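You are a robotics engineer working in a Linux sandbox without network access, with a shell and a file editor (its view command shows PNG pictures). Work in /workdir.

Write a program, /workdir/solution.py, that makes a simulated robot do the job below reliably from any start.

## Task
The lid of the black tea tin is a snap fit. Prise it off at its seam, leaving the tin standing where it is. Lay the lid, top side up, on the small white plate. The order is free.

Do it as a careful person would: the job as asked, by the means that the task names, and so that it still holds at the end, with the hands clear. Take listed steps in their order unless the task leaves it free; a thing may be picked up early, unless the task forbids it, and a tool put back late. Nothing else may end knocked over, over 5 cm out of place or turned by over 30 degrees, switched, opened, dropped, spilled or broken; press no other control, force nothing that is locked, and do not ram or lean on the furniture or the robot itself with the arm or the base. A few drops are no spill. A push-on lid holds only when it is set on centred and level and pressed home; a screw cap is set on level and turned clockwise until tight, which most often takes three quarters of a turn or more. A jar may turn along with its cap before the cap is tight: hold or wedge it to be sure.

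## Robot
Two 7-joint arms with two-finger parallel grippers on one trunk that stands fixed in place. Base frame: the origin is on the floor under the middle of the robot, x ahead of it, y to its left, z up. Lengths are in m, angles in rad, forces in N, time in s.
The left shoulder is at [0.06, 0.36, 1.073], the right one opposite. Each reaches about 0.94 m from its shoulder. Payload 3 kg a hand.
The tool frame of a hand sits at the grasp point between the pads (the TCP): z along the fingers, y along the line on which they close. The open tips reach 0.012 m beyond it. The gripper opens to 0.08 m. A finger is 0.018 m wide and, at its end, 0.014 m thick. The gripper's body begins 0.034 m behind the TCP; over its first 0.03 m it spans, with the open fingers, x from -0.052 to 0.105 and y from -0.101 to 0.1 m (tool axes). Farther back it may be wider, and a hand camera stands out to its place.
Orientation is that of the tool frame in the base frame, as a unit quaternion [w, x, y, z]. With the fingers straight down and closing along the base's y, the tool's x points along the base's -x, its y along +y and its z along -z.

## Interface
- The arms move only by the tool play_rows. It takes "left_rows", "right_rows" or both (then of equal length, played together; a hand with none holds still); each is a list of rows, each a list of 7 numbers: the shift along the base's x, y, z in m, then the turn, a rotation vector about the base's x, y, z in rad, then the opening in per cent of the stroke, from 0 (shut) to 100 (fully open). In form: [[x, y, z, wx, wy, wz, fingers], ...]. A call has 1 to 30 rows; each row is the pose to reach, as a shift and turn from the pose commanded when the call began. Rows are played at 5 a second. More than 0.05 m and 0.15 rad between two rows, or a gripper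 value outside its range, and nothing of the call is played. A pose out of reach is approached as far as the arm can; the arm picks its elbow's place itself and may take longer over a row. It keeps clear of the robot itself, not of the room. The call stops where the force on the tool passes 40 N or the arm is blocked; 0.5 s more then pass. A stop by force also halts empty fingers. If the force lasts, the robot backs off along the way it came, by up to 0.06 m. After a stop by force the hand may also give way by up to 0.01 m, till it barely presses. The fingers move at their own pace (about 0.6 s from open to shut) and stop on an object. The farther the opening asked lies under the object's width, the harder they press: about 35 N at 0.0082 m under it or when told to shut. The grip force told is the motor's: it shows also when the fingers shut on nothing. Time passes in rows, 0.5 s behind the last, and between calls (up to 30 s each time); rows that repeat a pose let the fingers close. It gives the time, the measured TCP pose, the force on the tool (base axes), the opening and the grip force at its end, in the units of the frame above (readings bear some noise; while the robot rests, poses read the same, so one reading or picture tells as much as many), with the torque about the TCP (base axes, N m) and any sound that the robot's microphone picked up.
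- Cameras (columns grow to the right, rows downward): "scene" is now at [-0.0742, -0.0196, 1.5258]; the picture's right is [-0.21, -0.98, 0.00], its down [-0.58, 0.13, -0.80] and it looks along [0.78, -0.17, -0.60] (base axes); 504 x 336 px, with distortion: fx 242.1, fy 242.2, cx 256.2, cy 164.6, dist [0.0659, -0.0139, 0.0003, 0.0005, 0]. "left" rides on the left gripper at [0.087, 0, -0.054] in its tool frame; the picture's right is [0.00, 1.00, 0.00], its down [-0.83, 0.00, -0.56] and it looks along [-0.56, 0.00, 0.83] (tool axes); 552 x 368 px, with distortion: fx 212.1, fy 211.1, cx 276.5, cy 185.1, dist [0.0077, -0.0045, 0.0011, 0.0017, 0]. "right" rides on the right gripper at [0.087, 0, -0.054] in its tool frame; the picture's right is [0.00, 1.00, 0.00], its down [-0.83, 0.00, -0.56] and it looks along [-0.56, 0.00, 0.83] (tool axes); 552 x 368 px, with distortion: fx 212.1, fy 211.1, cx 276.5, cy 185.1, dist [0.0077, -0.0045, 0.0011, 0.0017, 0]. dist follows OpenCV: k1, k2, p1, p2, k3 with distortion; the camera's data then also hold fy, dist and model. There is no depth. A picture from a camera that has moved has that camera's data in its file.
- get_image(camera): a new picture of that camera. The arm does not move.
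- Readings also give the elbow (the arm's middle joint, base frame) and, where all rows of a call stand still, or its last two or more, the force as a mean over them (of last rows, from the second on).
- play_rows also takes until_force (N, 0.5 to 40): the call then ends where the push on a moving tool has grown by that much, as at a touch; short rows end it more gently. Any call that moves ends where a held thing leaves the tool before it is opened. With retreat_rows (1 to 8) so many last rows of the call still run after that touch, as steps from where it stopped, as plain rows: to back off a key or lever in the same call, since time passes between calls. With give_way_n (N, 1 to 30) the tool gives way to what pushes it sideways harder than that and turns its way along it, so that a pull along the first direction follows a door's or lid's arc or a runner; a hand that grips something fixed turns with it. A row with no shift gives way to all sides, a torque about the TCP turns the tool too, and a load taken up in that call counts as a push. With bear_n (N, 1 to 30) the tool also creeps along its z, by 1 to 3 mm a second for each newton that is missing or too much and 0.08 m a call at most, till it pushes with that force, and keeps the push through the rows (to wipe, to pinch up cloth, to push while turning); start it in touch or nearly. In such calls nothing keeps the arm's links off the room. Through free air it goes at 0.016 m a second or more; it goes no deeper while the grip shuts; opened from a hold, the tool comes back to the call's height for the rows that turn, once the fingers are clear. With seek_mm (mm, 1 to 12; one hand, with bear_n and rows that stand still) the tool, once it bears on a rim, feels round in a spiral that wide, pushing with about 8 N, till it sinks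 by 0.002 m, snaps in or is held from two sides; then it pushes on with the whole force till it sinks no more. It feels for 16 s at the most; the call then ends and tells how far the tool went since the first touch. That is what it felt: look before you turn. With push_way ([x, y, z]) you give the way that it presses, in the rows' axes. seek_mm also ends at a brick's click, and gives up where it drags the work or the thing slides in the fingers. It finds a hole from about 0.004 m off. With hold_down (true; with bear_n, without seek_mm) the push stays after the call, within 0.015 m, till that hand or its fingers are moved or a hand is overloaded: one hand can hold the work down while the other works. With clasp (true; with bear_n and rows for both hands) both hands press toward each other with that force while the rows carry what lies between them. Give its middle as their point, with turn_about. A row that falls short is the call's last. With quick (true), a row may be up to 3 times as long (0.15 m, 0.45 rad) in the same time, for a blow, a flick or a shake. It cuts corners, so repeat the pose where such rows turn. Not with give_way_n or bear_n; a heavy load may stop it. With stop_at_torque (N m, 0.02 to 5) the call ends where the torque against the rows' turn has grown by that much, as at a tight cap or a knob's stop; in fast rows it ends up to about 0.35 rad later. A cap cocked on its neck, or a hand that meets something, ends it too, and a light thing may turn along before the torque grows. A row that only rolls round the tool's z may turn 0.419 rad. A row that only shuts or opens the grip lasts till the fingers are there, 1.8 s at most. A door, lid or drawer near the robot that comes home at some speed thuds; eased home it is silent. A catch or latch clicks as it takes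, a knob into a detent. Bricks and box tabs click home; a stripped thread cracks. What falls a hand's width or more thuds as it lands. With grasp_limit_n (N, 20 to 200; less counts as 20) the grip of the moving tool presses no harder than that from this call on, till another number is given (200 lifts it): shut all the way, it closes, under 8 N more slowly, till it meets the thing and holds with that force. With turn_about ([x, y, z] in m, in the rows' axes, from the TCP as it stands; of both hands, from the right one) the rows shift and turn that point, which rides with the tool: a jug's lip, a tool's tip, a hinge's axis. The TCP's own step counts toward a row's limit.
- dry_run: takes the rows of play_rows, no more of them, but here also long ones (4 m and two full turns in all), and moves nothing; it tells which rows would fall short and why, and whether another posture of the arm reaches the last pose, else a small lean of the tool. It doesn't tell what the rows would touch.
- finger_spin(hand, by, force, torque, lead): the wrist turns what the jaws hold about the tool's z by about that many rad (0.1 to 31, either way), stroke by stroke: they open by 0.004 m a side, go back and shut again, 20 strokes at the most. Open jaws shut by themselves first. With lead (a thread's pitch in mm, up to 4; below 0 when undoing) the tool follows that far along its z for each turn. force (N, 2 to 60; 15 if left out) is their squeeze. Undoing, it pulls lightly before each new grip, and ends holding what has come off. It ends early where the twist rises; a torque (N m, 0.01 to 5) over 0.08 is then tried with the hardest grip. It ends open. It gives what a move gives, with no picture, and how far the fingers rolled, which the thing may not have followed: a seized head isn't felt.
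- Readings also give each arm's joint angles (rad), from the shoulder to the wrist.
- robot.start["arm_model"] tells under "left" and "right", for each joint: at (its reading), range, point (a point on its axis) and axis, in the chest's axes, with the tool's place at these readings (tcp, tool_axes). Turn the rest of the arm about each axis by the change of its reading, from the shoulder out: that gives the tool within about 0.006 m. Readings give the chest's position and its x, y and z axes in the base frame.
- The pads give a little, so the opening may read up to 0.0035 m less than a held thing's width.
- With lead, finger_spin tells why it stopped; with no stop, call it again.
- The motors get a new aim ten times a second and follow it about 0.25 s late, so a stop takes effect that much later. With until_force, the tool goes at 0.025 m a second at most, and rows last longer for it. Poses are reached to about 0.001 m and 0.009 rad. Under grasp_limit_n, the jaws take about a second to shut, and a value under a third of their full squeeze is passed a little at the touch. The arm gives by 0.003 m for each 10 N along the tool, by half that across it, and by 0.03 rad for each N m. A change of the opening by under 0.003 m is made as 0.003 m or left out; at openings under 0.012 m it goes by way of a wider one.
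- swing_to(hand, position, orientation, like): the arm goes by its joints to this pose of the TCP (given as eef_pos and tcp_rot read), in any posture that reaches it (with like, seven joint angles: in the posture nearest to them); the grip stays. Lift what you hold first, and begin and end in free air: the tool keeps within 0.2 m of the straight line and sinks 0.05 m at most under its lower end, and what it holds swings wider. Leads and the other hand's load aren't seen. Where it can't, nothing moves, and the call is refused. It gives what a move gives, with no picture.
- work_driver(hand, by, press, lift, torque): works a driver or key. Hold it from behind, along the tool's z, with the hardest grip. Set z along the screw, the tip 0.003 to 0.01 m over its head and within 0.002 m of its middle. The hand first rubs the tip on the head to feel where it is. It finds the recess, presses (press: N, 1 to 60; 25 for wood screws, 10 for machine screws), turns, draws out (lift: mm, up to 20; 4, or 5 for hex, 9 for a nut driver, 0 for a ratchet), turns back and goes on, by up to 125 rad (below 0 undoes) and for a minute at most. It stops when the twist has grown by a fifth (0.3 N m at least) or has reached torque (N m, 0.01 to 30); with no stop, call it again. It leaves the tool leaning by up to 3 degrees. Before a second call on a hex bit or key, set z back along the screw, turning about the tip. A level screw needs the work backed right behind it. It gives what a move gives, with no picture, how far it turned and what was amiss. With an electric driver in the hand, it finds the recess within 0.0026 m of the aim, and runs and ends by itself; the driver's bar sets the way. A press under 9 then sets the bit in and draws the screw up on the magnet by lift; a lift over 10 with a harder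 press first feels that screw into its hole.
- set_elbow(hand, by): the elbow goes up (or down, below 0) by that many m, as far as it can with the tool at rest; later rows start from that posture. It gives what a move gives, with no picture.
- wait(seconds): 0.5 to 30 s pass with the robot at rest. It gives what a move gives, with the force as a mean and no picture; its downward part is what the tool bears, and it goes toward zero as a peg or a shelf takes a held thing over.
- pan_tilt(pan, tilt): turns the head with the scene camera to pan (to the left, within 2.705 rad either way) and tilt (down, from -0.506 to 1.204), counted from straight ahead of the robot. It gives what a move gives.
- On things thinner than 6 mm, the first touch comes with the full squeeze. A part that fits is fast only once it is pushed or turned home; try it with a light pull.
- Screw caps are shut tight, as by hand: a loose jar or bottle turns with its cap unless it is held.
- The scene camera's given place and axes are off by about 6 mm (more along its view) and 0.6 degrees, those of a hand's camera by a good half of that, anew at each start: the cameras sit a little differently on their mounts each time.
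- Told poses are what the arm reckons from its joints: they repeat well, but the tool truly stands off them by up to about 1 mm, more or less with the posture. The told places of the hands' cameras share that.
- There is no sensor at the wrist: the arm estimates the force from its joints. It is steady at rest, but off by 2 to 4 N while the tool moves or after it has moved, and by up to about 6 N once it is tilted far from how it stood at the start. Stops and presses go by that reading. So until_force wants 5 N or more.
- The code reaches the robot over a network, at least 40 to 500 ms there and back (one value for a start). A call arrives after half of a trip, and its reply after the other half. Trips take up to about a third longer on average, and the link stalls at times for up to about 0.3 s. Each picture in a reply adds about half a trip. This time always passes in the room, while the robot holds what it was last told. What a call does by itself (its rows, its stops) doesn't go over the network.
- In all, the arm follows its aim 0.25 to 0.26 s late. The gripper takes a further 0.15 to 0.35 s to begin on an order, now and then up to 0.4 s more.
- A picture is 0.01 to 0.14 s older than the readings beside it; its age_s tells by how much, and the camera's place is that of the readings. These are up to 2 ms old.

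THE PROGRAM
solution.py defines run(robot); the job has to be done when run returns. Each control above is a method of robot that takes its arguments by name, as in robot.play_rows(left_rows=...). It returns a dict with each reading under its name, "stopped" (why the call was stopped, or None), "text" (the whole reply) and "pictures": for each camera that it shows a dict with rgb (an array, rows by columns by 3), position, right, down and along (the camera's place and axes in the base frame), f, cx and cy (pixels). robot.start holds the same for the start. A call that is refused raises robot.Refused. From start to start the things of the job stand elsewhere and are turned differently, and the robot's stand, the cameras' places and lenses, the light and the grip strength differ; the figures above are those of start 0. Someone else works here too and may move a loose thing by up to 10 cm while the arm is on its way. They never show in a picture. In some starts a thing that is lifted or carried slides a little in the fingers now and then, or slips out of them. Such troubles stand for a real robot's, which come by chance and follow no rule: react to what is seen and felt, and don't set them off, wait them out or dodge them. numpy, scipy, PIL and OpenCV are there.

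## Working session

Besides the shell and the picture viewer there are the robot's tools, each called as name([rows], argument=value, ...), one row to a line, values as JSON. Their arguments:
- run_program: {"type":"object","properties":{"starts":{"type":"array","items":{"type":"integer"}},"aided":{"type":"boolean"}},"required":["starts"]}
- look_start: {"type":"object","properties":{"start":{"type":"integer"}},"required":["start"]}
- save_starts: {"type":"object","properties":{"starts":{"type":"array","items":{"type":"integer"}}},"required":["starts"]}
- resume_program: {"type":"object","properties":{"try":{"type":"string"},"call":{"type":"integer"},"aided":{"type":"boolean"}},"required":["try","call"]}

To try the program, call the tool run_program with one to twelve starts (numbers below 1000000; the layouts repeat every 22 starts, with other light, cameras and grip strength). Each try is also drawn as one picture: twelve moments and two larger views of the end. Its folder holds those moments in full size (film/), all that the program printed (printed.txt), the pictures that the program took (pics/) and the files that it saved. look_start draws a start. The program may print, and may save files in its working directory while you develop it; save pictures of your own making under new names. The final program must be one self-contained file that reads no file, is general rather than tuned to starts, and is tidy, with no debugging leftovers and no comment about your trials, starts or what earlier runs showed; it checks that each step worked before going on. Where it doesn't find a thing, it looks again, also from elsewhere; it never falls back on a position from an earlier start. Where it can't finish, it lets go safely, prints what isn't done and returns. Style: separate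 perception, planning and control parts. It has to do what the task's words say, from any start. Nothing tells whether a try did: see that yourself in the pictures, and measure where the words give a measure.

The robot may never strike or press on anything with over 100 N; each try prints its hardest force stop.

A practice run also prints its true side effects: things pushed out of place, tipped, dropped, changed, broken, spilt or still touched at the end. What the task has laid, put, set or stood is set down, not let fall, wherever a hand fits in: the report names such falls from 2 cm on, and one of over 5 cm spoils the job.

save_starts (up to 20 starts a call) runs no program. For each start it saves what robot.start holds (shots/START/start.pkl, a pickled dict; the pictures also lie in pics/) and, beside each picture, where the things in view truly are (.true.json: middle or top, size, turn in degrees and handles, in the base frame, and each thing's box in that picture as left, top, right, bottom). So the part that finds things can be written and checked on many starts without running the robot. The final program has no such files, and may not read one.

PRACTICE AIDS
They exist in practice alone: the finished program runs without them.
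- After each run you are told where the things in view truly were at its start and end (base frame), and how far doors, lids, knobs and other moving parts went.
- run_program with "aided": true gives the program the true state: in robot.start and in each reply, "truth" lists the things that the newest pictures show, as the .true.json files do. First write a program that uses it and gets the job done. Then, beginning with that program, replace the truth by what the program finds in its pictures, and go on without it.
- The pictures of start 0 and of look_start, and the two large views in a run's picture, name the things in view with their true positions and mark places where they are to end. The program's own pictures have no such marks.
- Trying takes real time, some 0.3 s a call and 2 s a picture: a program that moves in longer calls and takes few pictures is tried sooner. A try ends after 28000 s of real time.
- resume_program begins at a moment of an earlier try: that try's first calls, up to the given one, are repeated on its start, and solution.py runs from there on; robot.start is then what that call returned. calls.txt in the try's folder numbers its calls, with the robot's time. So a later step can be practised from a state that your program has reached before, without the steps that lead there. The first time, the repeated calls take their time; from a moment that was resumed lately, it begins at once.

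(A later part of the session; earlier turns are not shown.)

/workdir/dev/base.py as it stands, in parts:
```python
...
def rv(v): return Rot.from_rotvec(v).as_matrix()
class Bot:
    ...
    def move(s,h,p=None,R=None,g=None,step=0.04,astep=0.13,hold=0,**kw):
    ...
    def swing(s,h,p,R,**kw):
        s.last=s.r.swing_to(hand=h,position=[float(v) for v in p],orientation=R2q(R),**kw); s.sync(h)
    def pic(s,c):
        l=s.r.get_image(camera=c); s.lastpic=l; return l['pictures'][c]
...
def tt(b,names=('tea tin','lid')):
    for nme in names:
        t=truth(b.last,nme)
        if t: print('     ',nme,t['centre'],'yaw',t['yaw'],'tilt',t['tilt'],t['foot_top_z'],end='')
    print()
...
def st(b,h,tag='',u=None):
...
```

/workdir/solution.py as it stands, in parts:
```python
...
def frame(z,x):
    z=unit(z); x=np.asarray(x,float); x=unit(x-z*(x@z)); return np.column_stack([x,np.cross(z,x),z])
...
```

run_program(starts=[26,48,70,92,114,136], aided=true)

```text
start 26: the program ran to its end; ended at 20 s after 11 calls; force stops 0; side effects: tea tin is still touched; tea tin/cap is still touched; picture: runs/023_start26/film.png
truly, at the start (base frame, m): tea tin middle [0.644, -0.127, 0.946], turned 33.0 degrees; lid middle [0.644, -0.127, 0.997], turned 33.0 degrees; side plate middle [0.823, 0.273, 0.9], turned 83.0 degrees; table spoon middle [0.802, -0.192, 0.895], turned -90.0 degrees; gas range oven dial middle [0.555, 0.447, 0.803], turned to 0.0 degrees (shut 0.0, open 260.0)
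truly, at the end (base frame, m): tea tin middle [0.644, -0.127, 0.946], turned 33.0 degrees; lid middle [0.644, -0.127, 0.997], turned 33.0 degrees; side plate middle [0.823, 0.273, 0.9], turned 83.0 degrees; table spoon middle [0.802, -0.192, 0.895], turned -90.0 degrees; pot cabinet drawer middle [0.762, -0.118, 0.762], slid to 0.0 (shut 0.0, open 0.39); gas range oven dial middle [0.555, 0.447, 0.803], turned to 0.0 degrees (shut 0.0, open 260.0)
truly, parts that move: gas range oven dial turns from 0 (shut) to 260 (open) degrees: 0 at the start, 0 to 0 on the way, 0 at the end; pot cabinet drawer slides from 0 (shut) to 390 (open) mm: 0 at the start, 0 to 0 on the way, 0 at the end
shut z0.9785 e(-0.1 0.2 0.5) w0.004 F(-1.9 0.3 -2.9) T(-0.15 -0.50 -0.15) o73.1 g43 | 644 -127 947 y33 t0 | 644 -127 997 y33 t0
press z0.9785 e(-0.1 0.2 2.5) w-0.001 F(-3.5 0.5 3.1) T(-0.20 -0.69 -0.08) o73.1 g43 | 644 -127 947 y33 t0 | 644 -127 997 y33 t0
rot6 z0.9792 e(0.7 0.3 3.6) w-0.009 F(0.2 2.7 4.0) T(0.08 -0.54 -0.33) o73.1 g43 | 644 -127 947 y33 t0 | 644 -127 997 y33 t0
rot10 z0.9796 e(1.4 0.3 4.2) w-0.012 F(-0.7 0.7 7.4) T(-0.02 -0.63 -0.18) o73.1 g43 | 644 -127 946 y33 t0 | 644 -127 997 y33 t1 heard: pop

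start 48: the program ran to its end; ended at 20 s after 11 calls; force stops 0; side effects: tea tin is still touched; tea tin/cap is still touched; picture: runs/023_start48/film.png
truly, at the start (base frame, m): tea tin middle [0.644, -0.127, 0.946], turned 33.0 degrees; lid middle [0.644, -0.127, 0.997], turned 33.0 degrees; side plate middle [0.823, 0.273, 0.9], turned 82.0 degrees; table spoon middle [0.802, -0.192, 0.895], turned -90.0 degrees; pot cabinet drawer middle [0.762, -0.118, 0.762], slid to 0.0 (shut 0.0, open 0.39)
truly, at the end (base frame, m): tea tin middle [0.643, -0.127, 0.946], turned 33.0 degrees; lid middle [0.644, -0.127, 0.997], turned 33.0 degrees; side plate middle [0.823, 0.273, 0.9], turned 82.0 degrees; table spoon middle [0.802, -0.192, 0.895], turned -90.0 degrees; pot cabinet drawer middle [0.762, -0.118, 0.762], slid to 0.0 (shut 0.0, open 0.39)
truly, parts that move: pot cabinet drawer slides from 0 (shut) to 390 (open) mm: 0 at the start, 0 to 0 on the way, 0 at the end
shut z0.9776 e(-0.0 -0.1 -0.4) w-0.000 F(1.4 1.1 0.9) T(-0.34 0.23 0.02) o73.3 g37 | 644 -127 947 y32 t0 | 644 -126 997 y32 t0
press z0.9775 e(0.0 -0.4 1.5) w-0.003 F(1.2 -0.4 7.0) T(-0.22 0.31 0.13) o73.3 g37 | 644 -127 947 y32 t0 | 644 -127 997 y32 t0
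rot6 z0.9782 e(0.7 0.0 2.6) w-0.012 F(3.0 -0.7 8.1) T(-0.20 0.04 0.20) o73.3 g37 | 643 -127 946 y32 t0 | 643 -127 997 y32 t0
rot10 z0.9784 e(1.1 -0.2 3.0) w-0.020 F(4.9 -0.9 9.4) T(-0.18 -0.29 0.03) o73.3 g37 | 643 -127 946 y33 t0 | 644 -127 997 y33 t1 heard: pop

start 70: the program ran to its end; ended at 24 s after 12 calls; force stops 0; side effects: tea tin is still touched; tea tin/cap is still touched; picture: runs/023_start70/film.png
truly, at the start (base frame, m): tea tin middle [0.644, -0.127, 0.946], turned 33.0 degrees; lid middle [0.644, -0.127, 0.997], turned 33.0 degrees; side plate middle [0.823, 0.273, 0.9], turned 82.0 degrees; table spoon middle [0.802, -0.192, 0.895], turned -90.0 degrees; gas range oven dial middle [0.555, 0.447, 0.803], turned to 0.0 degrees (shut 0.0, open 260.0)
truly, at the end (base frame, m): tea tin middle [0.643, -0.127, 0.946], turned 33.0 degrees; lid middle [0.643, -0.127, 0.997], turned 33.0 degrees; side plate middle [0.823, 0.273, 0.9], turned 82.0 degrees; table spoon middle [0.802, -0.192, 0.895], turned -90.0 degrees; pot cabinet drawer middle [0.762, -0.118, 0.762], slid to 0.0 (shut 0.0, open 0.39); gas range oven dial middle [0.555, 0.447, 0.803], turned to 0.0 degrees (shut 0.0, open 260.0)
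truly, parts that move: gas range oven dial turns from 0 (shut) to 260 (open) degrees: 0 at the start, 0 to 0 on the way, 0 at the end; pot cabinet drawer slides from 0 (shut) to 390 (open) mm: 0 at the start, 0 to 0 on the way, 0 at the end
shut z0.9780 e(0.9 0.4 0.0) w0.000 F(-4.2 1.4 -3.6) T(0.34 -0.29 0.37) o73.2 g35 | 644 -127 947 y33 t0 | 644 -127 997 y33 t0
press z0.9779 e(0.9 0.2 1.9) w-0.000 F(-6.4 0.9 3.3) T(0.54 -0.09 0.48) o73.2 g35 | 644 -127 947 y33 t0 | 644 -127 997 y33 t0
rot6 z0.9785 e(1.6 0.2 2.9) w-0.007 F(-3.1 0.6 3.0) T(0.25 -0.52 0.52) o73.2 g35 | 644 -127 946 y33 t0 | 644 -127 997 y33 t0
rot12 z0.9793 e(2.1 0.1 3.9) w-0.016 F(-1.0 -0.7 5.8) T(0.23 -0.71 0.51) o73.2 g35 | 643 -127 946 y33 t0 | 643 -127 997 y33 t1 heard: pop

start 92: the program ran to its end; ended at 19 s after 11 calls; force stops 0; side effects: tea tin is still touched; tea tin/cap is still touched; picture: runs/023_start92/film.png
truly, at the start (base frame, m): tea tin middle [0.644, -0.127, 0.946], turned 33.0 degrees; lid middle [0.644, -0.127, 0.997], turned 33.0 degrees; side plate middle [0.823, 0.273, 0.9], turned 82.0 degrees; gas range oven dial middle [0.555, 0.447, 0.803], turned to 0.0 degrees (shut 0.0, open 260.0); table spoon middle [0.802, -0.192, 0.895], turned -90.0 degrees
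truly, at the end (base frame, m): tea tin middle [0.643, -0.127, 0.946], turned 32.0 degrees; lid middle [0.643, -0.127, 0.997], turned 32.0 degrees; side plate middle [0.823, 0.273, 0.9], turned 82.0 degrees; table spoon middle [0.802, -0.192, 0.895], turned -90.0 degrees; pot cabinet drawer middle [0.762, -0.118, 0.762], slid to 0.0 (shut 0.0, open 0.39); gas range oven dial middle [0.555, 0.447, 0.803], turned to 0.0 degrees (shut 0.0, open 260.0)
truly, parts that move: gas range oven dial turns from 0 (shut) to 260 (open) degrees: 0 at the start, 0 to 0 on the way, 0 at the end; pot cabinet drawer slides from 0 (shut) to 390 (open) mm: 0 at the start, 0 to 0 on the way, 0 at the end
shut z0.9779 e(0.4 -0.0 -0.1) w-0.000 F(2.4 2.5 2.5) T(-0.03 0.13 -0.24) o73.2 g29 | 644 -127 947 y33 t0 | 644 -127 997 y33 t0
press z0.9778 e(0.5 -0.0 1.8) w-0.000 F(0.3 2.7 9.5) T(0.01 0.29 -0.32) o73.2 g29 | 644 -127 946 y33 t0 | 644 -127 997 y33 t0
rot6 z0.9784 e(0.7 0.4 2.8) w-0.013 F(1.1 2.0 10.5) T(0.18 -0.11 -0.07) o73.2 g29 | 643 -127 946 y33 t0 | 643 -127 997 y33 t0
rot10 z0.9789 e(1.0 0.3 3.5) w-0.018 F(2.5 2.6 10.1) T(0.20 -0.10 -0.06) o73.2 g29 | 643 -127 946 y32 t0 | 643 -127 997 y32 t0 heard: pop

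start 114: the program ran to its end; ended at 19 s after 11 calls; force stops 0; side effects: tea tin is still touched; tea tin/cap is still touched; picture: runs/023_start114/film.png
truly, at the start (base frame, m): tea tin middle [0.644, -0.127, 0.946], turned 33.0 degrees; lid middle [0.644, -0.127, 0.997], turned 33.0 degrees; side plate middle [0.823, 0.273, 0.9], turned 83.0 degrees
truly, at the end (base frame, m): tea tin middle [0.644, -0.127, 0.946], turned 33.0 degrees; lid middle [0.644, -0.127, 0.997], turned 33.0 degrees; side plate middle [0.823, 0.273, 0.9], turned 83.0 degrees; table spoon middle [0.802, -0.192, 0.895], turned -90.0 degrees; pot cabinet drawer middle [0.762, -0.118, 0.762], slid to 0.0 (shut 0.0, open 0.39)
truly, parts that move: pot cabinet drawer slides from 0 (shut) to 390 (open) mm: 0 at the start, 0 to 0 on the way, 0 at the end
shut z0.9777 e(0.3 0.1 -0.3) w-0.000 F(-0.9 -0.6 -2.0) T(0.04 -0.21 0.35) o73.2 g34 | 644 -127 947 y33 t0 | 644 -127 997 y33 t0
press z0.9777 e(0.3 0.1 1.7) w-0.004 F(-2.7 -0.0 3.8) T(0.22 -0.47 0.36) o73.2 g34 | 644 -127 947 y33 t0 | 644 -127 997 y33 t0
rot6 z0.9783 e(1.1 0.3 2.7) w-0.012 F(0.5 -1.2 4.8) T(0.10 -0.64 0.54) o73.2 g34 | 644 -127 946 y33 t0 | 644 -127 997 y33 t0
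rot10 z0.9787 e(1.6 0.2 3.3) w-0.014 F(-0.1 -1.8 6.7) T(0.34 -0.34 0.44) o73.2 g34 | 644 -127 946 y33 t0 | 644 -127 997 y33 t0 heard: pop

start 136: the program ran to its end; ended at 22 s after 12 calls; force stops 0; side effects: tea tin is still touched; tea tin/cap is still touched; picture: runs/023_start136/film.png
truly, at the start (base frame, m): tea tin middle [0.644, -0.127, 0.946], turned 33.0 degrees; lid middle [0.644, -0.127, 0.997], turned 33.0 degrees; side plate middle [0.823, 0.273, 0.9], turned 83.0 degrees; table spoon middle [0.802, -0.192, 0.895], turned -90.0 degrees
truly, at the end (base frame, m): tea tin middle [0.643, -0.127, 0.946], turned 33.0 degrees; lid middle [0.644, -0.127, 0.997], turned 33.0 degrees; side plate middle [0.823, 0.273, 0.9], turned 83.0 degrees; table spoon middle [0.802, -0.192, 0.895], turned -90.0 degrees; pot cabinet drawer middle [0.762, -0.118, 0.762], slid to 0.0 (shut 0.0, open 0.39)
truly, parts that move: pot cabinet drawer slides from 0 (shut) to 390 (open) mm: 0 at the start, 0 to 0 on the way, 0 at the end
shut z0.9783 e(-0.7 -0.5 0.3) w0.004 F(0.2 -4.3 -6.1) T(0.49 -0.72 0.83) o73.3 g24 | 644 -127 947 y33 t0 | 644 -127 997 y33 t0
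press z0.9783 e(-0.7 -0.5 2.3) w-0.000 F(-0.8 -3.8 0.4) T(0.46 -0.67 0.74) o73.3 g25 | 644 -127 946 y33 t0 | 644 -127 997 y33 t0
rot6 z0.9789 e(0.5 -0.6 3.3) w-0.009 F(1.6 -4.5 1.8) T(0.38 -1.02 0.66) o73.3 g26 | 644 -127 946 y33 t0 | 644 -127 997 y33 t0
rot12 z0.9793 e(0.9 -0.3 3.9) w-0.013 F(4.1 -3.1 5.1) T(0.56 -0.88 0.70) o73.3 g25 | 643 -127 946 y33 t0 | 644 -127 997 y33 t1 heard: pop
```

```bash
cd /workdir; cat > dev/kin.py <<'EOF'
import numpy as np, pickle, json, glob, time
from scipy.spatial.transform import Rotation as Rot
UP=np.array([0,0,1.])
def unit(v): v=np.asarray(v,float); return v/np.linalg.norm(v)
def rodr(a,t):
    K=np.array([[0,-a[2],a[1]],[a[2],0,-a[0]],[-a[1],a[0],0]])
    return np.eye(3)+np.sin(t)*K+(1-np.cos(t))*K@K
def tool(heading,pitch):
    n=np.array([np.cos(heading),np.sin(heading),0])
    z=n*np.cos(pitch)-UP*np.sin(pitch); x=n*np.sin(pitch)+UP*np.cos(pitch)
    return np.column_stack([x,np.cross(z,x),z])
class Arm:
    def __init__(s,start,h):
        m=start['arm_model'][h]; C=np.array(start['chest axes']).T; c=np.array(start['chest position'])
        s.q0=np.array(m['at']); s.lim=np.array(m['range']); s.pt=np.array(m['point'])@C.T+c
        s.ax=np.array([unit(a) for a in m['axis']])@C.T; s.tcp=C@np.array(m['tcp'])+c; s.R0=C@np.array(m['tool_axes']).T
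    def fk(s,q):
        R=np.eye(3); t=np.zeros(3); P=[];A=[]
        for p,a,d in zip(s.pt,s.ax,q-s.q0):
            P.append(R@p+t); A.append(R@a)
            Q=rodr(a,d); t=R@(p-Q@p)+t; R=R@Q
        return R@s.tcp+t,R@s.R0,np.array(P),np.array(A)
    def ik(s,p,R,q,it=100,margin=0.1):
        q=q.copy(); lo=s.lim[:,0]+margin; hi=s.lim[:,1]-margin
        for _ in range(it):
            x,Q,P,A=s.fk(q); e=np.r_[p-x,0.2*Rot.from_matrix(R@Q.T).as_rotvec()]
            if np.linalg.norm(e)<3e-4: return q
            J=np.vstack([np.cross(A,x-P).T,0.2*A.T])
            d=J.T@np.linalg.solve(J@J.T+1e-4*np.eye(6)+0.05*(e@e)*np.eye(6),e)
            q=np.clip(q+d*min(1,0.4/np.abs(d).max()),lo,hi)
        return None
def load(n): return pickle.load(open(f'/workdir/shots/{n}/start.pkl','rb'))
def truth(n):
    out={}
    for f in glob.glob(f'/workdir/shots/{n}/pics/*.true.json'):
        for t in json.load(open(f))['things']: out[t['name']]=t
    return out
EOF
cat > /tmp/t.py <<'EOF'
import sys; sys.path.insert(0,'/workdir/dev')
from kin import *
np.set_printoptions(precision=2,suppress=True,linewidth=160)
s=load(4); a=Arm(s,'right')
x,R,P,A=a.fk(np.array([1.56, -0.468, -1.368, 2.644, 2.705, 0.855, -0.185])); print(x,R[:,2],R[:,0]); print(P)
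for h in ('left','right'):
  a=Arm(s,h)
  for r in (0.55,0.7,0.85):
    for pitch in (0,45):
      for off in (-40,0,40):
        rad=np.radians(20 if h=='right' else -20)
        p=a.pt[0]*[1,1,0]+r*np.array([np.cos(rad),np.sin(rad),0])+UP*0.978
        q=a.q0.copy(); q[6]=-2.6;q[5]=2.3
        q=a.ik(p,tool(rad+np.radians(off),np.radians(pitch)),q)
        if h=='right': print(h,r,pitch,off,q, None if q is None else a.fk(q)[2][[3,4]].ravel())
EOF
python3 /tmp/t.py
```

```text
[ 0.56 -0.18  1.03] [0.84 0.55 0.  ] [ 0. -0.  1.]
[[ 0.06 -0.36  1.07]
 [ 0.06 -0.36  1.07]
 [ 0.06 -0.5   1.35]
 [ 0.14 -0.49  1.36]
 [ 0.39 -0.31  1.12]
 [ 0.39 -0.31  1.12]
 [ 0.47 -0.24  1.03]]
right 0.55 0 -40 [-0.4   0.36  1.03  2.52 -2.25  1.55 -0.52] [ 0.23 -0.35  1.35  0.37 -0.14  1.05]
right 0.55 0 0 None None
right 0.55 0 40 [ 1.93 -1.52 -2.03  2.35 -1.5  -0.38 -3.49] [ 0.24 -0.63  1.05  0.45 -0.34  0.9 ]
right 0.55 45 -40 [-0.11  0.04  0.51  2.4  -1.44  0.52 -1.15] [ 0.15 -0.33  1.39  0.44 -0.21  1.15]
right 0.55 45 0 [ 0.13  0.09  0.24  2.63  0.08 -0.37 -3.22] [ 0.17 -0.33  1.38  0.38 -0.24  1.06]
right 0.55 45 40 [ 1.89 -0.78 -1.75  2.49 -0.76  0.1  -3.55] [ 0.21 -0.56  1.29  0.45 -0.33  1.07]
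right 0.7 0 -40 [ 0.28  0.52  0.29  2.   -2.22  1.27 -0.59] [ 0.27 -0.28  1.31  0.51 -0.1   1.05]
right 0.7 0 0 None None
right 0.7 0 40 None None
right 0.7 45 -40 [ 0.37  0.4   0.02  1.9  -1.23  0.54 -1.4 ] [ 0.25 -0.29  1.33  0.56 -0.16  1.14]
right 0.7 45 0 [ 0.35  0.42 -0.06  2.1  -0.36 -0.17 -2.81] [ 0.25 -0.3   1.33  0.54 -0.22  1.07]
right 0.7 45 40 [-0.82  1.01  1.21  1.95 -0.79  0.31 -3.55] [ 0.31 -0.51  1.22  0.59 -0.28  1.07]
right 0.85 0 -40 [ 0.56  0.91 -0.13  1.3  -2.    0.95 -0.76] [ 0.32 -0.21  1.2   0.64 -0.06  1.04]
right 0.85 0 0 None None
right 0.85 0 40 None None
right 0.85 45 -40 [ 0.44  0.87 -0.06  1.19 -0.83  0.65 -1.81] [ 0.33 -0.24  1.21  0.68 -0.09  1.11]
right 0.85 45 0 [ 0.23  0.82  0.13  1.4  -0.32  0.15 -2.91] [ 0.34 -0.29  1.23  0.67 -0.16  1.06]
right 0.85 45 40 None None
```

```bash
cd /workdir; cat > dev/kin2.py <<'EOF'
import numpy as np
from scipy.spatial.transform import Rotation
from kin import load, truth, tool, UP, unit
COUNTER=0.89
class ArmModel:
    def __init__(self,start,side):
        model=start['arm_model'][side]
        axes=np.array(start['chest axes']).T; chest=np.array(start['chest position'])
        self.home=np.array(model['at']); self.low,self.high=np.array(model['range']).T
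        self.points=np.array(model['point'])@axes.T+chest
        self.axes=np.array([unit(a) for a in model['axis']])@axes.T
        self.tcp=axes@np.array(model['tcp'])+chest; self.tool=axes@np.array(model['tool_axes']).T
        self.shoulder=self.points[0]
        rng=np.random.default_rng(0)
        self.seeds=rng.uniform([-1.2,-0.5,-1.2,1.0,-2.6,0.0,-3.3],[1.2,1.0,1.2,2.6,2.6,1.6,1.7],(40,7))
    def forward(self,q):
        R=np.broadcast_to(np.eye(3),(len(q),3,3)); t=np.zeros((len(q),3)); P=[];A=[]
        for p,a,d in zip(self.points,self.axes,(q-self.home).T):
            P.append(R@p+t); A.append(R@a)
            R=R@Rotation.from_rotvec(np.outer(d,a)).as_matrix(); t=P[-1]-R@p
        P=np.stack(P,1);A=np.stack(A,1); tcp=R@self.tcp+t
        J=np.concatenate([np.cross(A,tcp[:,None]-P),0.2*A],2).transpose(0,2,1)
        return tcp,R@self.tool,P,J
    def solve(self,p,R,q,rounds):
        for k in range(rounds):
            tcp,rot,P,J=self.forward(q)
            e=np.c_[p-tcp,0.2*Rotation.from_matrix(R@rot.transpose(0,2,1)).as_rotvec()]
            damp=(1e-4+0.05*(e**2).sum(1))[:,None,None]*np.eye(6)
            push=0.3*(np.clip(q,self.low+0.5,self.high-0.5)-q)*(k<rounds-4)
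            rest=e-(J@push[...,None])[...,0]
            d=push+(J.transpose(0,2,1)@np.linalg.solve(J@J.transpose(0,2,1)+damp,rest[...,None]))[...,0]
            q=np.clip(q+d/np.maximum(1,np.abs(d).max(1,keepdims=True)/0.5),self.low,self.high)
        tcp,rot,P,J=self.forward(q)
        err=np.linalg.norm(np.c_[p-tcp,0.2*Rotation.from_matrix(R@rot.transpose(0,2,1)).as_rotvec()],axis=1)
        lim=np.minimum(q-self.low,self.high-q).min(1)/0.4
        reach=(0.7195-np.linalg.norm(P[:,4]-self.shoulder,axis=1))/0.04
        clear=(np.minimum(P[:,3,2]-0.12,P[:,4,2])-COUNTER-0.08)/0.05
        sv=np.linalg.svd(J,compute_uv=False)[:,-1]/0.04
        ease=np.where(err<1e-3,np.minimum.reduce([lim,reach,clear,sv]),-1)
        return q,ease,np.c_[lim,reach,clear,sv]
    def follow(self,poses):
        q,ease,det=self.solve(*poses[0],self.seeds,40); first=q
        for pose in poses[1:]:
            q,e,d=self.solve(*pose,q,12); ease=np.minimum(ease,e); det=np.minimum(det,d)
        k=ease.argmax()
        return ease[k],first[k],det[k]
EOF
cat > /tmp/t.py <<'EOF'
import sys,time; sys.path.insert(0,'/workdir/dev')
from kin2 import *
np.set_printoptions(precision=1,suppress=True,linewidth=160)
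t0=time.time()
for n in range(22):
    s=load(n); T=truth(n); c=np.array(T['lid']['centre'])*[1,1,0]; yaw=np.radians(T['lid']['yaw'])
    out=[]
    for h in ('left','right'):
        a=ArmModel(s,h); d=c-a.shoulder; rad=np.arctan2(d[1],d[0])
        for k in range(4):
            hd=yaw+k*np.pi/2; off=(hd-rad+np.pi)%(2*np.pi)-np.pi
            if abs(off)>1.3: continue
            u=np.array([np.cos(hd),np.sin(hd),0]); g=c-0.024*u+UP*0.978
            e,q,det=a.follow([(g-0.07*u+0.12*UP,tool(hd,0)),(g-0.07*u,tool(hd,0)),(g,tool(hd,0)),(g,tool(hd,0.2)),(g,tool(hd,0.4))])
            out.append((e,h,np.degrees(off),q,det))
    out.sort(key=lambda r:-r[0])
    print(n,'%.2f %s %.0f'%out[0][:3],out[0][3],out[0][4],'|',['%.2f %s %.0f'%o[:3] for o in out[1:]])
print(time.time()-t0)
EOF
python3 /tmp/t.py
```

```text
0 1.60 right -70 [ 0.5  0.3  0.2  2.  -1.5  1.8 -0.8] [2.4 5.  1.6 2.8] | ['0.86 right 20', '0.68 left -16', '-1.00 left 74']
1 1.41 left 28 [ 1.   0.3 -0.3  2.  -2.2  0.9 -0.6] [1.4 3.2 1.8 1.4] | ['1.38 right -27', '1.38 right 63', '1.30 left -62']
2 0.87 left -19 [0.2 0.4 0.4 1.9 2.5 0.7 0.4] [0.9 2.1 1.9 0.9] | ['0.49 right 15', '0.36 left 71']
3 1.67 left -41 [-0.2  0.4  0.5  1.9  1.9  1.   0.7] [2.4 3.3 1.7 1.8] | ['1.53 left 49', '-1.00 right -7']
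4 1.22 left 73 [ 1.1  0.8  0.   1.3 -1.5  1.7 -1.1] [2.  1.4 1.2 2. ] | ['0.74 left -17', '0.17 right 11']
5 1.45 right -65 [ 0.9  0.5 -0.2  1.7 -1.5  1.5 -0.9] [2.6 3.3 1.4 2.5] | ['1.25 right 25', '0.16 left -9']
6 1.55 left -38 [-0.1  0.6  0.5  1.6  1.8  0.8  0.8] [2.  1.6 1.6 1.6] | ['1.02 left 52', '-1.00 right 1']
7 1.46 right 67 [-0.2  0.5 -0.2  1.8  1.6  1.7  0.9] [2.7 3.5 1.5 2.7] | ['1.19 right -23', '-0.02 left 26', '-1.00 left -64']
8 1.66 right 43 [-0.8  0.5  0.9  1.9  1.7  0.9  0.8] [2.2 3.2 1.7 1.7] | ['1.58 right -47', '-1.00 left 2']
9 1.50 left 68 [ 0.7  0.4  0.3  1.9 -1.6  1.7 -0.9] [2.8 4.  1.5 2.7] | ['1.07 left -22', '-1.00 right 7']
10 1.58 right 31 [0.1 0.4 0.2 1.8 2.1 0.9 0.7] [1.6 2.2 1.7 1.6] | ['1.09 right -59', '0.16 left -9']
11 1.74 right 40 [-0.4  0.2  0.4  2.2  1.9  1.1  0.7] [2.1 4.9 1.7 1.9] | ['1.64 right -50', '-1.00 left 5']
12 1.25 left 71 [ 1.   0.7 -0.   1.4 -1.5  1.6 -1.1] [2.1 1.7 1.3 2.2] | ['0.89 left -19', '0.19 right 11']
13 1.41 right -30 [ 0.8  0.3 -0.4  2.  -2.2  0.9 -0.6] [1.6 3.  1.8 1.4] | ['1.31 right 60', '0.17 left 18', '-1.00 left -72']
14 1.30 right -64 [ 0.9  0.6 -0.2  1.5 -1.5  1.4 -1. ] [2.1 1.9 1.3 2.2] | ['1.28 right 26', '0.33 left -11']
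15 1.70 right 39 [-0.5  0.3  0.4  2.   2.   1.1  0.7] [2.1 3.8 1.7 1.8] | ['1.55 right -51', '-1.00 left -4']
16 0.89 right 31 [ 0.5  0.7 -0.7  1.5  2.4  1.1  1. ] [1.  0.9 1.2 1.9] | ['-1.00 left -18', '-1.00 left 72', '-1.00 right -59']
17 1.32 left -27 [0.3 0.3 0.3 2.  2.2 0.8 0.6] [1.4 2.9 1.8 1.3] | ['1.23 left 63', '-1.00 right 3']
18 1.49 left 30 [ 0.8  0.5 -0.   1.7 -2.2  0.9 -0.8] [1.6 1.5 1.6 1.6] | ['1.26 right 69', '1.03 right -21', '0.28 left -60']
19 1.70 right -52 [ 1.5  0.1 -0.9  2.3 -1.7  1.4 -0.7] [1.8 6.3 1.7 2.1] | ['1.35 right 38', '-1.00 left 5']
20 0.51 right 15 [-0.6  0.1  0.6  2.2  2.6  0.8  0.3] [0.5 3.7 1.9 1.2] | ['-1.00 left 61', '-1.00 left -29']
21 1.51 left 29 [ 1.   0.5 -0.2  1.7 -2.1  0.8 -0.7] [1.6 1.5 1.6 1.5] | ['1.41 right 67', '1.16 right -23', '0.25 left -61']
3.0641560554504395
```

```bash
cd /workdir; cat > /tmp/t.py <<'EOF'
import sys,time; sys.path.insert(0,'/workdir/dev')
from kin2 import *
np.set_printoptions(precision=1,suppress=True,linewidth=160)
s=load(4); a=ArmModel(s,'right')
a.seeds=np.random.default_rng(0).uniform([-1.8,-1.2,-1.8,0.8,-2.7,-0.3,-3.4],[1.8,1.4,1.8,2.6,2.7,1.8,1.9],(120,7))
offs=[0,4,8,12,16,20,30,45,60,75,82,90]
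print('   ',offs)
for r in (0.55,0.62,0.7,0.76,0.82,0.88,0.92,0.95):
    row=[]
    for off in offs:
        c=a.shoulder*[1,1,0]+[r,0,0]; hd=np.radians(off)
        u=np.array([np.cos(hd),np.sin(hd),0]); g=c-0.024*u+UP*0.978
        e,q,det=a.follow([(g-0.07*u+0.12*UP,tool(hd,0)),(g-0.07*u,tool(hd,0)),(g,tool(hd,0)),(g,tool(hd,0.2)),(g,tool(hd,0.35))])
        row.append(e)
    print(r,np.array(row))
print('pick on tin, pitch rows')
for z in (1.018,0.92):
  for pitch in (75,60,45,35):
    print('z',z,'pitch',pitch)
    for r in (0.6,0.75,0.82,0.88,0.91,0.93):
        row=[]
        for off in (0,15,30,45,60):
            c=a.shoulder*[1,1,0]+[r,0,0]; hd=np.radians(off)
            u=np.array([np.cos(hd),np.sin(hd),0]); g=c-0.008*u+UP*z; R=tool(hd,np.radians(pitch))
            e,q,det=a.follow([(g+0.05*UP,R),(g,R)])
            row.append(e)
        print(' ',r,np.array(row),end='')
    print()
EOF
python3 /tmp/t.py
```

```text
    [0, 4, 8, 12, 16, 20, 30, 45, 60, 75, 82, 90]
0.55 [-1.  -1.  -1.   0.2  0.5  0.7  1.   1.1  1.7  1.6  1.6  1.6]
0.62 [-1.  -1.  -1.   0.2  0.5  0.9  1.4  1.6  1.6  1.5  1.5  1.4]
0.7 [-1.  -1.  -1.   0.2  0.6  0.9  1.6  1.7  1.5  1.4  1.3  0.7]
0.76 [-1.  -1.  -1.   0.3  0.7  1.   1.6  1.7  1.4  1.2  0.4 -1. ]
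0.82 [-1.  -1.   0.   0.4  0.8  1.   1.6  1.5  1.2 -0.5 -1.  -1. ]
0.88 [-1.  -1.   0.1  0.5  0.7  1.   1.4  1.  -0.1 -1.  -1.  -1. ]
0.92 [-1.  -1.   0.1  0.4  0.5  0.6  0.6  0.2 -1.  -1.  -1.  -1. ]
0.95 [-1.  -1.  -1.  -0.2  0.1  0.1 -0.1 -1.  -1.  -1.  -1.  -1. ]
pick on tin, pitch rows
z 1.018 pitch 75
  0.6 [2.3 1.9 1.5 1.2 1.7]  0.75 [2.  1.7 1.1 0.7 1.2]  0.82 [ 0.6  0.6  0.4  0.  -1. ]  0.88 [-1. -1. -1. -1. -1.]  0.91 [-1. -1. -1. -1. -1.]  0.93 [-1. -1. -1. -1. -1.]
z 1.018 pitch 60
  0.6 [1.8 1.9 1.4 1.5 2. ]  0.75 [2.2 1.9 1.2 1.  1.5]  0.82 [1.8 1.5 1.  0.6 0.4]  0.88 [ 0.4  0.3  0.  -1.  -1. ]  0.91 [-1. -1. -1. -1. -1.]  0.93 [-1. -1. -1. -1. -1.]
z 1.018 pitch 45
  0.6 [1.8 1.2 1.4 1.9 2.3]  0.75 [1.7 1.4 1.2 1.4 1.8]  0.82 [1.6 1.7 1.  1.1 0.9]  0.88 [ 1.3  1.1  0.5  0.2 -1. ]  0.91 [ 0.5  0.4  0.1 -1.  -1. ]  0.93 [ 0. -1. -1. -1. -1.]
z 1.018 pitch 35
  0.6 [1.6 1.6 1.8 1.9 2.2]  0.75 [1.3 1.3 1.6 1.8 2. ]  0.82 [1.3 1.2 1.2 1.5 1.2]  0.88 [ 1.4  1.4  0.8  0.6 -1. ]  0.91 [ 0.9  0.8  0.3 -1.  -1. ]  0.93 [ 0.4  0.3 -1.  -1.  -1. ]
z 0.92 pitch 75
  0.6 [2.2 2.  1.6 1.4 1.8]  0.75 [2.2 1.7 1.2 0.8 1.4]  0.82 [1.  1.  0.7 0.3 0.3]  0.88 [-1. -1. -1. -1. -1.]  0.91 [-1. -1. -1. -1. -1.]  0.93 [-1. -1. -1. -1. -1.]
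z 0.92 pitch 60
  0.6 [1.9 1.5 1.4 1.8 2.2]  0.75 [1.8 1.8 1.2 1.2 1.7]  0.82 [1.8 1.6 0.9 0.9 0.8]  0.88 [ 0.7  0.6  0.2 -1.  -1. ]  0.91 [-1. -1. -1. -1. -1.]  0.93 [-1. -1. -1. -1. -1.]
z 0.92 pitch 45
  0.6 [1.7 1.6 1.9 2.  2.3]  0.75 [1.4 1.  1.5 1.8 2.1]  0.82 [1.2 0.8 1.  1.4 1.2]  0.88 [ 1.   0.7  0.5  0.4 -1. ]  0.91 [ 0.6  0.4  0.1 -1.  -1. ]  0.93 [-0.4 -0.9 -1.  -1.  -1. ]
z 0.92 pitch 35
  0.6 [0.9 1.2 1.8 2.  2.2]  0.75 [1.3 1.6 2.  2.1 2.1]  0.82 [1.1 1.4 1.7 1.8 1.3]  0.88 [ 0.7  0.7  0.9  0.7 -1. ]  0.91 [ 0.3  0.3  0.3 -1.  -1. ]  0.93 [-0.2 -0.6 -1.  -1.  -1. ]
```

```bash
cd /workdir; python3 - <<'EOF'
src=open('dev/kin2.py').read()
body=src[src.index('COUNTER='):]
open('dev/base2.py','w').write(open('dev/base.py').read()+'''
from scipy.spatial.transform import Rotation
UP=up
def tool(heading,pitch):
    n=np.array([np.cos(heading),np.sin(heading),0])
    z=n*np.cos(pitch)-UP*np.sin(pitch); x=n*np.sin(pitch)+UP*np.cos(pitch)
    return np.column_stack([x,np.cross(z,x),z])
def hv(a): return np.array([np.cos(a),np.sin(a),0])
'''+body)
EOF
cat > dev/e18.py <<'EOF'
PITCH=np.radians(45)
def run(robot):
    b=Bot(robot); arms={h:ArmModel(robot.start,h) for h in('left','right')}
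    t=truth(robot.start,'lid'); c=np.array(t['centre'])*[1,1,0]; yaw=np.radians(t['yaw'])
    pl=np.array(truth(robot.start,'side plate')['centre'])*[1,1,0]
    for h,s in(('left',1),('right',-1)):
        b.move(h,[0.36,0.52*s,1.22]); print(b.last[h+'_joint angles'])
    b.pic('scene')
    out=[]
    for h,a in arms.items():
        for k in range(4):
            hd=yaw+k*np.pi/2; u=hv(hd); g=c-0.024*u+UP*0.978
            if u@unit(c-a.shoulder*[1,1,0])<0: continue
            e,q,det=a.follow([(g-0.07*u+0.14*UP,tool(hd,0)),(g-0.07*u,tool(hd,0)),(g,tool(hd,0)),(g,tool(hd,0.2)),(g,tool(hd,0.35))])
            out.append((e,h,hd,q))
    e,h,hd,q=max(out,key=lambda r:r[0]); print(e,h,np.degrees(hd),q)
    n=hv(hd); m=np.cross(up,n); RR=tool(hd,0); pr=c+up*0.974-n*0.024
    b.swing(h,pr-n*0.07+up*0.14,RR,like=[float(v) for v in q]); print(b.last[h+'_joint angles']); b.pic(h)
    d=robot.dry_run(**{h+'_rows':[[0,0,-0.14,0,0,0,100],[*map(float,n*0.07-up*0.14),0,0,0,100],[*map(float,n*0.5-up*0.14),0,0,0,100]]}); print(d.keys(),d['text'][:600])
    b.move(h,pr-n*0.07,RR,hold=1); b.pic(h); print(b.last[h+'_joint angles'])
    b.move(h,pr,RR,step=0.01,hold=2)
    b.move(h,pr+up*0.004,RR,hold=2)
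    b.move(h,g=0,hold=5); st(b,h,'shut',n)
    b.move(h,b.p[h]-up*0.002,hold=2); st(b,h,'press',n)
    p0=b.p[h].copy(); R0=b.R[h].copy()
    piv=n*0.004
    for k in range(1,16):
        Q=rv(m*np.radians(2*k))
        b.move(h,p0+piv-Q@piv,Q@R0,hold=2)
        if 'pop' in b.last['text'] or k%3==0: st(b,h,'rot%d'%(2*k),n)
        if 'pop' in b.last['text']: break
    b.move(h,p0,R0,astep=0.04,hold=1); st(b,h,'back',n)
    b.move(h,pr,R0,g=100,hold=3); st(b,h,'open',n)
    b.move(h,pr-n*0.07,step=0.015); b.move(h,pr-n*0.07+up*0.14); st(b,h,'clear',n); tt(b)
    print(b.last['text'])
EOF
cat dev/base2.py dev/e18.py > solution.py
```

```text
(no output)
```

run_program(starts=[4], aided=true)

```text
start 4: the program ran to its end; ended at 34 s after 22 calls; force stops 0; side effects: none; picture: runs/024_start4/film.png
truly, at the start (base frame, m): tea tin middle [0.644, -0.127, 0.946], turned 33.0 degrees; lid middle [0.644, -0.127, 0.997], turned 33.0 degrees; side plate middle [0.823, 0.273, 0.9], turned 82.0 degrees; gas range oven dial middle [0.555, 0.447, 0.803], turned to 0.0 degrees (shut 0.0, open 260.0); table spoon middle [0.802, -0.192, 0.895], turned -90.0 degrees
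truly, at the end (base frame, m): tea tin middle [0.645, -0.127, 0.946], turned 33.0 degrees; lid middle [0.645, -0.127, 0.997], turned 33.0 degrees; side plate middle [0.823, 0.273, 0.9], turned 82.0 degrees; table spoon middle [0.802, -0.192, 0.895], turned -90.0 degrees; pot cabinet drawer middle [0.762, -0.118, 0.762], slid to 0.0 (shut 0.0, open 0.39)
truly, parts that move: gas range oven dial turns from 0 (shut) to 260 (open) degrees: 0 at the start, 0 to 0 on the way, 0 at the end; pot cabinet drawer slides from 0 (shut) to 390 (open) mm: 0 at the start, 0 to 0 on the way, 0 at the end
[-0.054, -0.73, -0.302, 2.318, -0.195, 1.531, -0.276]
[-0.066, -0.728, -0.295, 2.318, -0.19, 1.529, -0.283]
1.4969675436652121 right 303.0 [ 0.408   0.5215  0.5983  1.7251 -1.5879  2.0297 -0.9242]
[0.419, 0.524, 0.585, 1.726, -1.583, 2.026, -0.916]
dict_keys(['stopped', 'text', 'every row is in reach', 'truth', 'pictures']) every row is in reach
[0.463, 0.768, 0.532, 1.698, -1.597, 2.028, -0.702]
shut z0.9776 e(0.4 -0.2 -0.4) w0.000 F(-0.1 0.6 2.0) T(0.15 0.12 -0.08) o73.3 g27 | 644 -127 947 y33 t0 | 644 -127 997 y33 t0
press z0.9776 e(0.4 -0.2 1.6) w0.000 F(0.3 -0.3 7.3) T(0.06 0.25 -0.09) o73.3 g27 | 644 -127 947 y33 t0 | 644 -127 997 y33 t0
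rot6 z0.9784 e(0.6 0.2 2.0) w-0.005 F(0.0 0.9 6.5) T(-0.01 -0.20 -0.16) o73.3 g27 | 644 -127 946 y32 t0 | 644 -127 997 y32 t0
rot12 z0.9790 e(0.4 0.4 2.2) w-0.009 F(0.2 -0.6 8.1) T(0.13 -0.38 -0.05) o73.3 g27 | 644 -127 946 y32 t0 | 644 -127 997 y32 t0 heard: pop
back z0.9769 e(-0.4 0.3 0.9) w0.004 F(1.3 0.8 6.3) T(0.16 0.23 -0.13) o73.3 g27 | 644 -127 947 y33 t1 | 644 -126 997 y33 t1 heard: snap
open z0.9738 e(-0.3 0.4 -0.2) w0.004 F(1.8 0.2 2.8) T(0.22 0.11 0.00) o80.2 g0 | 645 -127 946 y33 t0 | 645 -127 997 y33 t0
clear z1.1137 e(0.4 -0.4 -0.3) w0.003 F(1.8 1.6 1.6) T(0.08 -0.01 -0.35) o80.2 g0 | 645 -127 946 y33 t0 | 645 -127 997 y33 t0
      tea tin [0.645, -0.127, 0.946] yaw 33.0 tilt 0 [0.89, 1.003]      lid [0.645, -0.127, 0.997] yaw 33.0 tilt 0 [0.988, 1.006]
clock: 33.9
left_eef_pos: [0.36, 0.5201, 1.2196]
left_tcp_rot: [0.0, 0.0, 1.0, 0.0]
left_wrist_force: [0.3, 0.8, -0.1]
left_torque: [0.14, 0.02, 0.07]
left_opening: 0.0802
left_grasp_force: 0.0
left_joint angles: [-0.056, -0.73, -0.3, 2.318, -0.199, 1.531, -0.274]
left_elbow: [-0.0929, 0.376, 1.361]
right_eef_pos: [0.5927, -0.0487, 1.1137]
right_tcp_rot: [0.337, 0.622, -0.338, 0.62]
right_wrist_force: [2.3, -0.6, 1.6]
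right_torque: [0.03, -0.07, -0.35]
right_opening: 0.0802
right_grasp_force: 0.1
right_joint angles: [0.431, 0.518, 0.567, 1.726, -1.573, 2.016, -0.916]
right_elbow: [0.2391, -0.229, 1.3131]
right joints allow a turn about the tool's z of: [2.967, -2.618]
chest position: [0.0004, 0.0001, 1.0729]
chest axes: [[1.0, 0.0, -0.0001], [0.0, 1.0, 0.0], [0.0001, 0.0, 1.0]]
head pan, tilt: [-0.023, 0.463]
```

```bash
cd /workdir; cat runs/024_start4/calls.txt | tr '\n' ';'; cat > dev/e19.py <<'EOF'
def lid(b):
    t=truth(b.last,'lid'); print('        lid',t['foot_top_z'])
def run(robot):
    b=Bot(robot); h='right'; n=hv(np.radians(303)); m=np.cross(up,n)
    p0=b.p[h].copy(); R0=b.R[h].copy(); print(p0)
    def pop(extra=0):
        b.move(h,p0,R0,g=100,hold=1)
        b.move(h,g=0,hold=5); b.move(h,p0-up*0.002,hold=1)
        piv=n*0.004; got=None
        for k in range(1,16):
            Q=rv(m*np.radians(2*k))
            b.move(h,p0-up*0.002+piv-Q@piv,Q@R0,hold=1)
            if 'pop' in b.last['text']: got=k; st(b,h,'rot%d'%(2*k),n)
            if got and k>=got+extra: break
        st(b,h,'end%d'%(2*k),n); lid(b)
    pop(6)
    b.move(h,g=95,hold=4); st(b,h,'loosen',n); lid(b)
    for k in range(3):
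        b.move(h,b.p[h]+up*0.002,hold=1); st(b,h,'up',n); lid(b)
    for k in range(10):
        b.move(h,b.p[h]-up*0.0015,hold=2); st(b,h,'down',n); lid(b)
    robot.wait(seconds=2)
EOF
cat dev/base2.py dev/e19.py > solution.py
```

```text
1 2.6 s play_rows;2 5.0 s play_rows;3 5.2 s get_image;4 8.5 s swing_to;5 8.8 s get_image;6 9.2 s dry_run;7 10.9 s play_rows;8 11.2 s get_image;9 13.9 s play_rows;10 15.2 s play_rows;11 17.4 s play_rows;12 18.7 s play_rows;13 20.1 s play_rows;14 21.5 s play_rows;15 22.8 s play_rows;16 24.2 s play_rows;17 25.6 s play_rows;18 26.9 s play_rows;19 29.1 s play_rows;20 30.6 s play_rows;21 32.4 s play_rows;22 33.9 s play_rows;
```

resume_program(try="024_start4", call=10, aided=true)

```text
start 4: the program ran to its end; ended at 56 s after 30 calls; force stops 0; side effects: none; picture: runs/025_start4/film.png
truly, at the start (base frame, m): tea tin middle [0.644, -0.127, 0.946], turned 33.0 degrees; lid middle [0.644, -0.127, 0.997], turned 33.0 degrees; side plate middle [0.823, 0.273, 0.9], turned 82.0 degrees; gas range oven dial middle [0.555, 0.447, 0.803], turned to 0.0 degrees (shut 0.0, open 260.0); table spoon middle [0.802, -0.192, 0.895], turned -90.0 degrees
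truly, at the end (base frame, m): tea tin middle [0.644, -0.127, 0.946], turned 32.0 degrees; lid middle [0.645, -0.127, 0.998], turned 32.0 degrees; side plate middle [0.823, 0.273, 0.9], turned 82.0 degrees; table spoon middle [0.802, -0.192, 0.895], turned -90.0 degrees; pot cabinet drawer middle [0.762, -0.118, 0.762], slid to 0.0 (shut 0.0, open 0.39)
truly, parts that move: gas range oven dial turns from 0 (shut) to 260 (open) degrees: 0 at the start, 0 to 0 on the way, 0 at the end; pot cabinet drawer slides from 0 (shut) to 390 (open) mm: 0 at the start, 0 to 0 on the way, 0 at the end
[ 0.6313 -0.1072  0.9776]
rot12 z0.9790 e(-0.1 0.3 2.6) w-0.005 F(0.6 0.1 8.4) T(0.12 -0.34 -0.24) o73.3 g27 | 644 -127 946 y32 t0 | 644 -127 997 y32 t1 heard: pop
end24 z0.9807 e(-1.2 0.4 3.5) w-0.007 F(-0.6 0.5 7.4) T(0.16 -0.23 -0.10) o73.3 g26 | 644 -127 946 y32 t0 | 644 -127 999 y33 t1
        lid [0.989, 1.009]
loosen z0.9806 e(-1.2 0.3 3.4) w-0.007 F(0.3 0.1 1.1) T(0.13 -0.07 -0.10) o76.4 g0 | 644 -127 946 y32 t0 | 645 -127 999 y32 t1
        lid [0.989, 1.009]
up z0.9793 e(-0.6 -0.3 0.1) w0.006 F(1.0 0.8 2.1) T(-0.00 0.04 -0.14) o76.4 g0 | 644 -127 946 y32 t0 | 644 -127 998 y32 t0
        lid [0.989, 1.008]
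up z0.9814 e(-0.4 -0.2 0.2) w0.006 F(0.8 1.1 1.8) T(0.01 -0.03 -0.11) o76.4 g0 | 644 -127 946 y32 t0 | 645 -127 999 y32 t2
        lid [0.989, 1.01]
up z0.9827 e(-0.5 -0.3 -0.5) w0.006 F(-0.0 1.2 1.6) T(0.06 -0.07 -0.10) o76.4 g0 | 644 -127 946 y32 t0 | 645 -127 1000 y32 t3
        lid [0.989, 1.012]
down z0.9816 e(-0.3 -0.4 -0.1) w0.006 F(0.3 1.5 1.6) T(0.08 -0.09 -0.13) o76.4 g0 | 644 -127 946 y32 t0 | 645 -127 1000 y32 t2
        lid [0.989, 1.01]
down z0.9801 e(-0.5 -0.0 -0.1) w0.006 F(0.3 1.8 2.4) T(0.01 -0.03 -0.07) o76.4 g0 | 644 -127 946 y32 t0 | 645 -127 999 y32 t1
        lid [0.989, 1.009]
down z0.9786 e(-0.5 -0.5 -0.1) w0.006 F(-0.0 1.8 2.5) T(-0.01 -0.04 -0.09) o76.4 g0 | 644 -127 946 y32 t0 | 645 -127 998 y32 t0
        lid [0.989, 1.007]
down z0.9773 e(-0.6 -0.4 0.1) w0.006 F(0.2 1.8 2.1) T(-0.02 -0.07 -0.01) o76.4 g0 | 644 -127 946 y32 t0 | 645 -127 998 y32 t0
        lid [0.989, 1.007]
down z0.9759 e(-0.6 -0.4 0.2) w0.006 F(0.2 2.0 2.3) T(-0.06 -0.09 -0.08) o76.4 g0 | 644 -127 946 y32 t0 | 645 -127 998 y32 t0
        lid [0.989, 1.007]
down z0.9745 e(-0.3 -0.4 0.3) w0.006 F(0.4 2.0 2.5) T(-0.06 -0.09 -0.11) o76.4 g0 | 644 -127 946 y32 t0 | 645 -127 998 y32 t0
        lid [0.989, 1.007]
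down z0.9726 e(-0.3 -0.3 -0.1) w0.006 F(0.1 1.5 2.3) T(0.00 -0.07 -0.05) o76.4 g0 | 644 -127 946 y32 t0 | 645 -127 998 y32 t0
        lid [0.989, 1.007]
down z0.9713 e(-0.3 -0.4 0.1) w0.006 F(-0.2 1.8 1.6) T(0.08 -0.13 -0.06) o76.4 g0 | 644 -127 946 y32 t0 | 645 -127 998 y32 t0
        lid [0.989, 1.007]
down z0.9700 e(-0.4 -0.7 0.3) w0.006 F(-0.3 1.2 2.1) T(0.11 -0.05 -0.04) o76.4 g0 | 644 -127 946 y32 t0 | 645 -127 998 y32 t0
        lid [0.989, 1.007]
down z0.9680 e(-0.4 -0.4 -0.2) w0.006 F(0.1 0.5 2.3) T(0.12 0.03 0.19) o76.4 g0 | 644 -127 946 y32 t0 | 645 -127 998 y32 t0
        lid [0.989, 1.007]
```

```bash
cd /workdir; tail -3 runs/025_start4/calls.txt; cat > dev/e20.py <<'EOF'
def lid(b):
    t=truth(b.last,'lid'); print('        lid',t['foot_top_z'])
def run(robot):
    b=Bot(robot); h='right'; hd=np.radians(303); n=hv(hd); m=np.cross(up,n)
    b.move(h,g=100,hold=2); b.move(h,b.p[h]-n*0.07,step=0.015); b.move(h,b.p[h]+up*0.16)
    b.swing(h,[0.36,-0.52,1.22],frame(-up,[-1,0,0]))
    h='left'; a=ArmModel(pickle.load(open('/workdir/shots/4/start.pkl','rb')),h)
    t=truth(b.last,'lid'); c=np.array(t['centre'])*[1,1,0]; hd=np.radians(t['yaw']-90); n=hv(hd)
    P=np.radians(45); R=tool(hd,P)
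    low=0.0122*np.sin(P)+0.00875*np.cos(P); fwd=0.0122*np.cos(P)-0.00875*np.sin(P)
    g=c-n*(0.006+fwd)+up*(1.0044+low)
    e,q,det=a.follow([(g+0.1*up,R),(g,R)]); print(e,q)
    b.swing(h,g+0.1*up,R,like=[float(v) for v in q]); b.pic(h)
    b.move(h,g+0.012*up,hold=2); st(b,h,'hover',n); b.pic(h)
    b.move(h,g+0.003*up,step=0.003,hold=1); st(b,h,'3',n)
    for k in range(12):
        b.move(h,b.p[h]-0.001*up,hold=1); st(b,h,'dn',n); lid(b)
        if 'snap' in b.last['text']: break
EOF
cat dev/base2.py dev/e20.py > solution.py
```

```text
38 51.8 s play_rows
39 53.1 s play_rows
40 55.9 s wait
```

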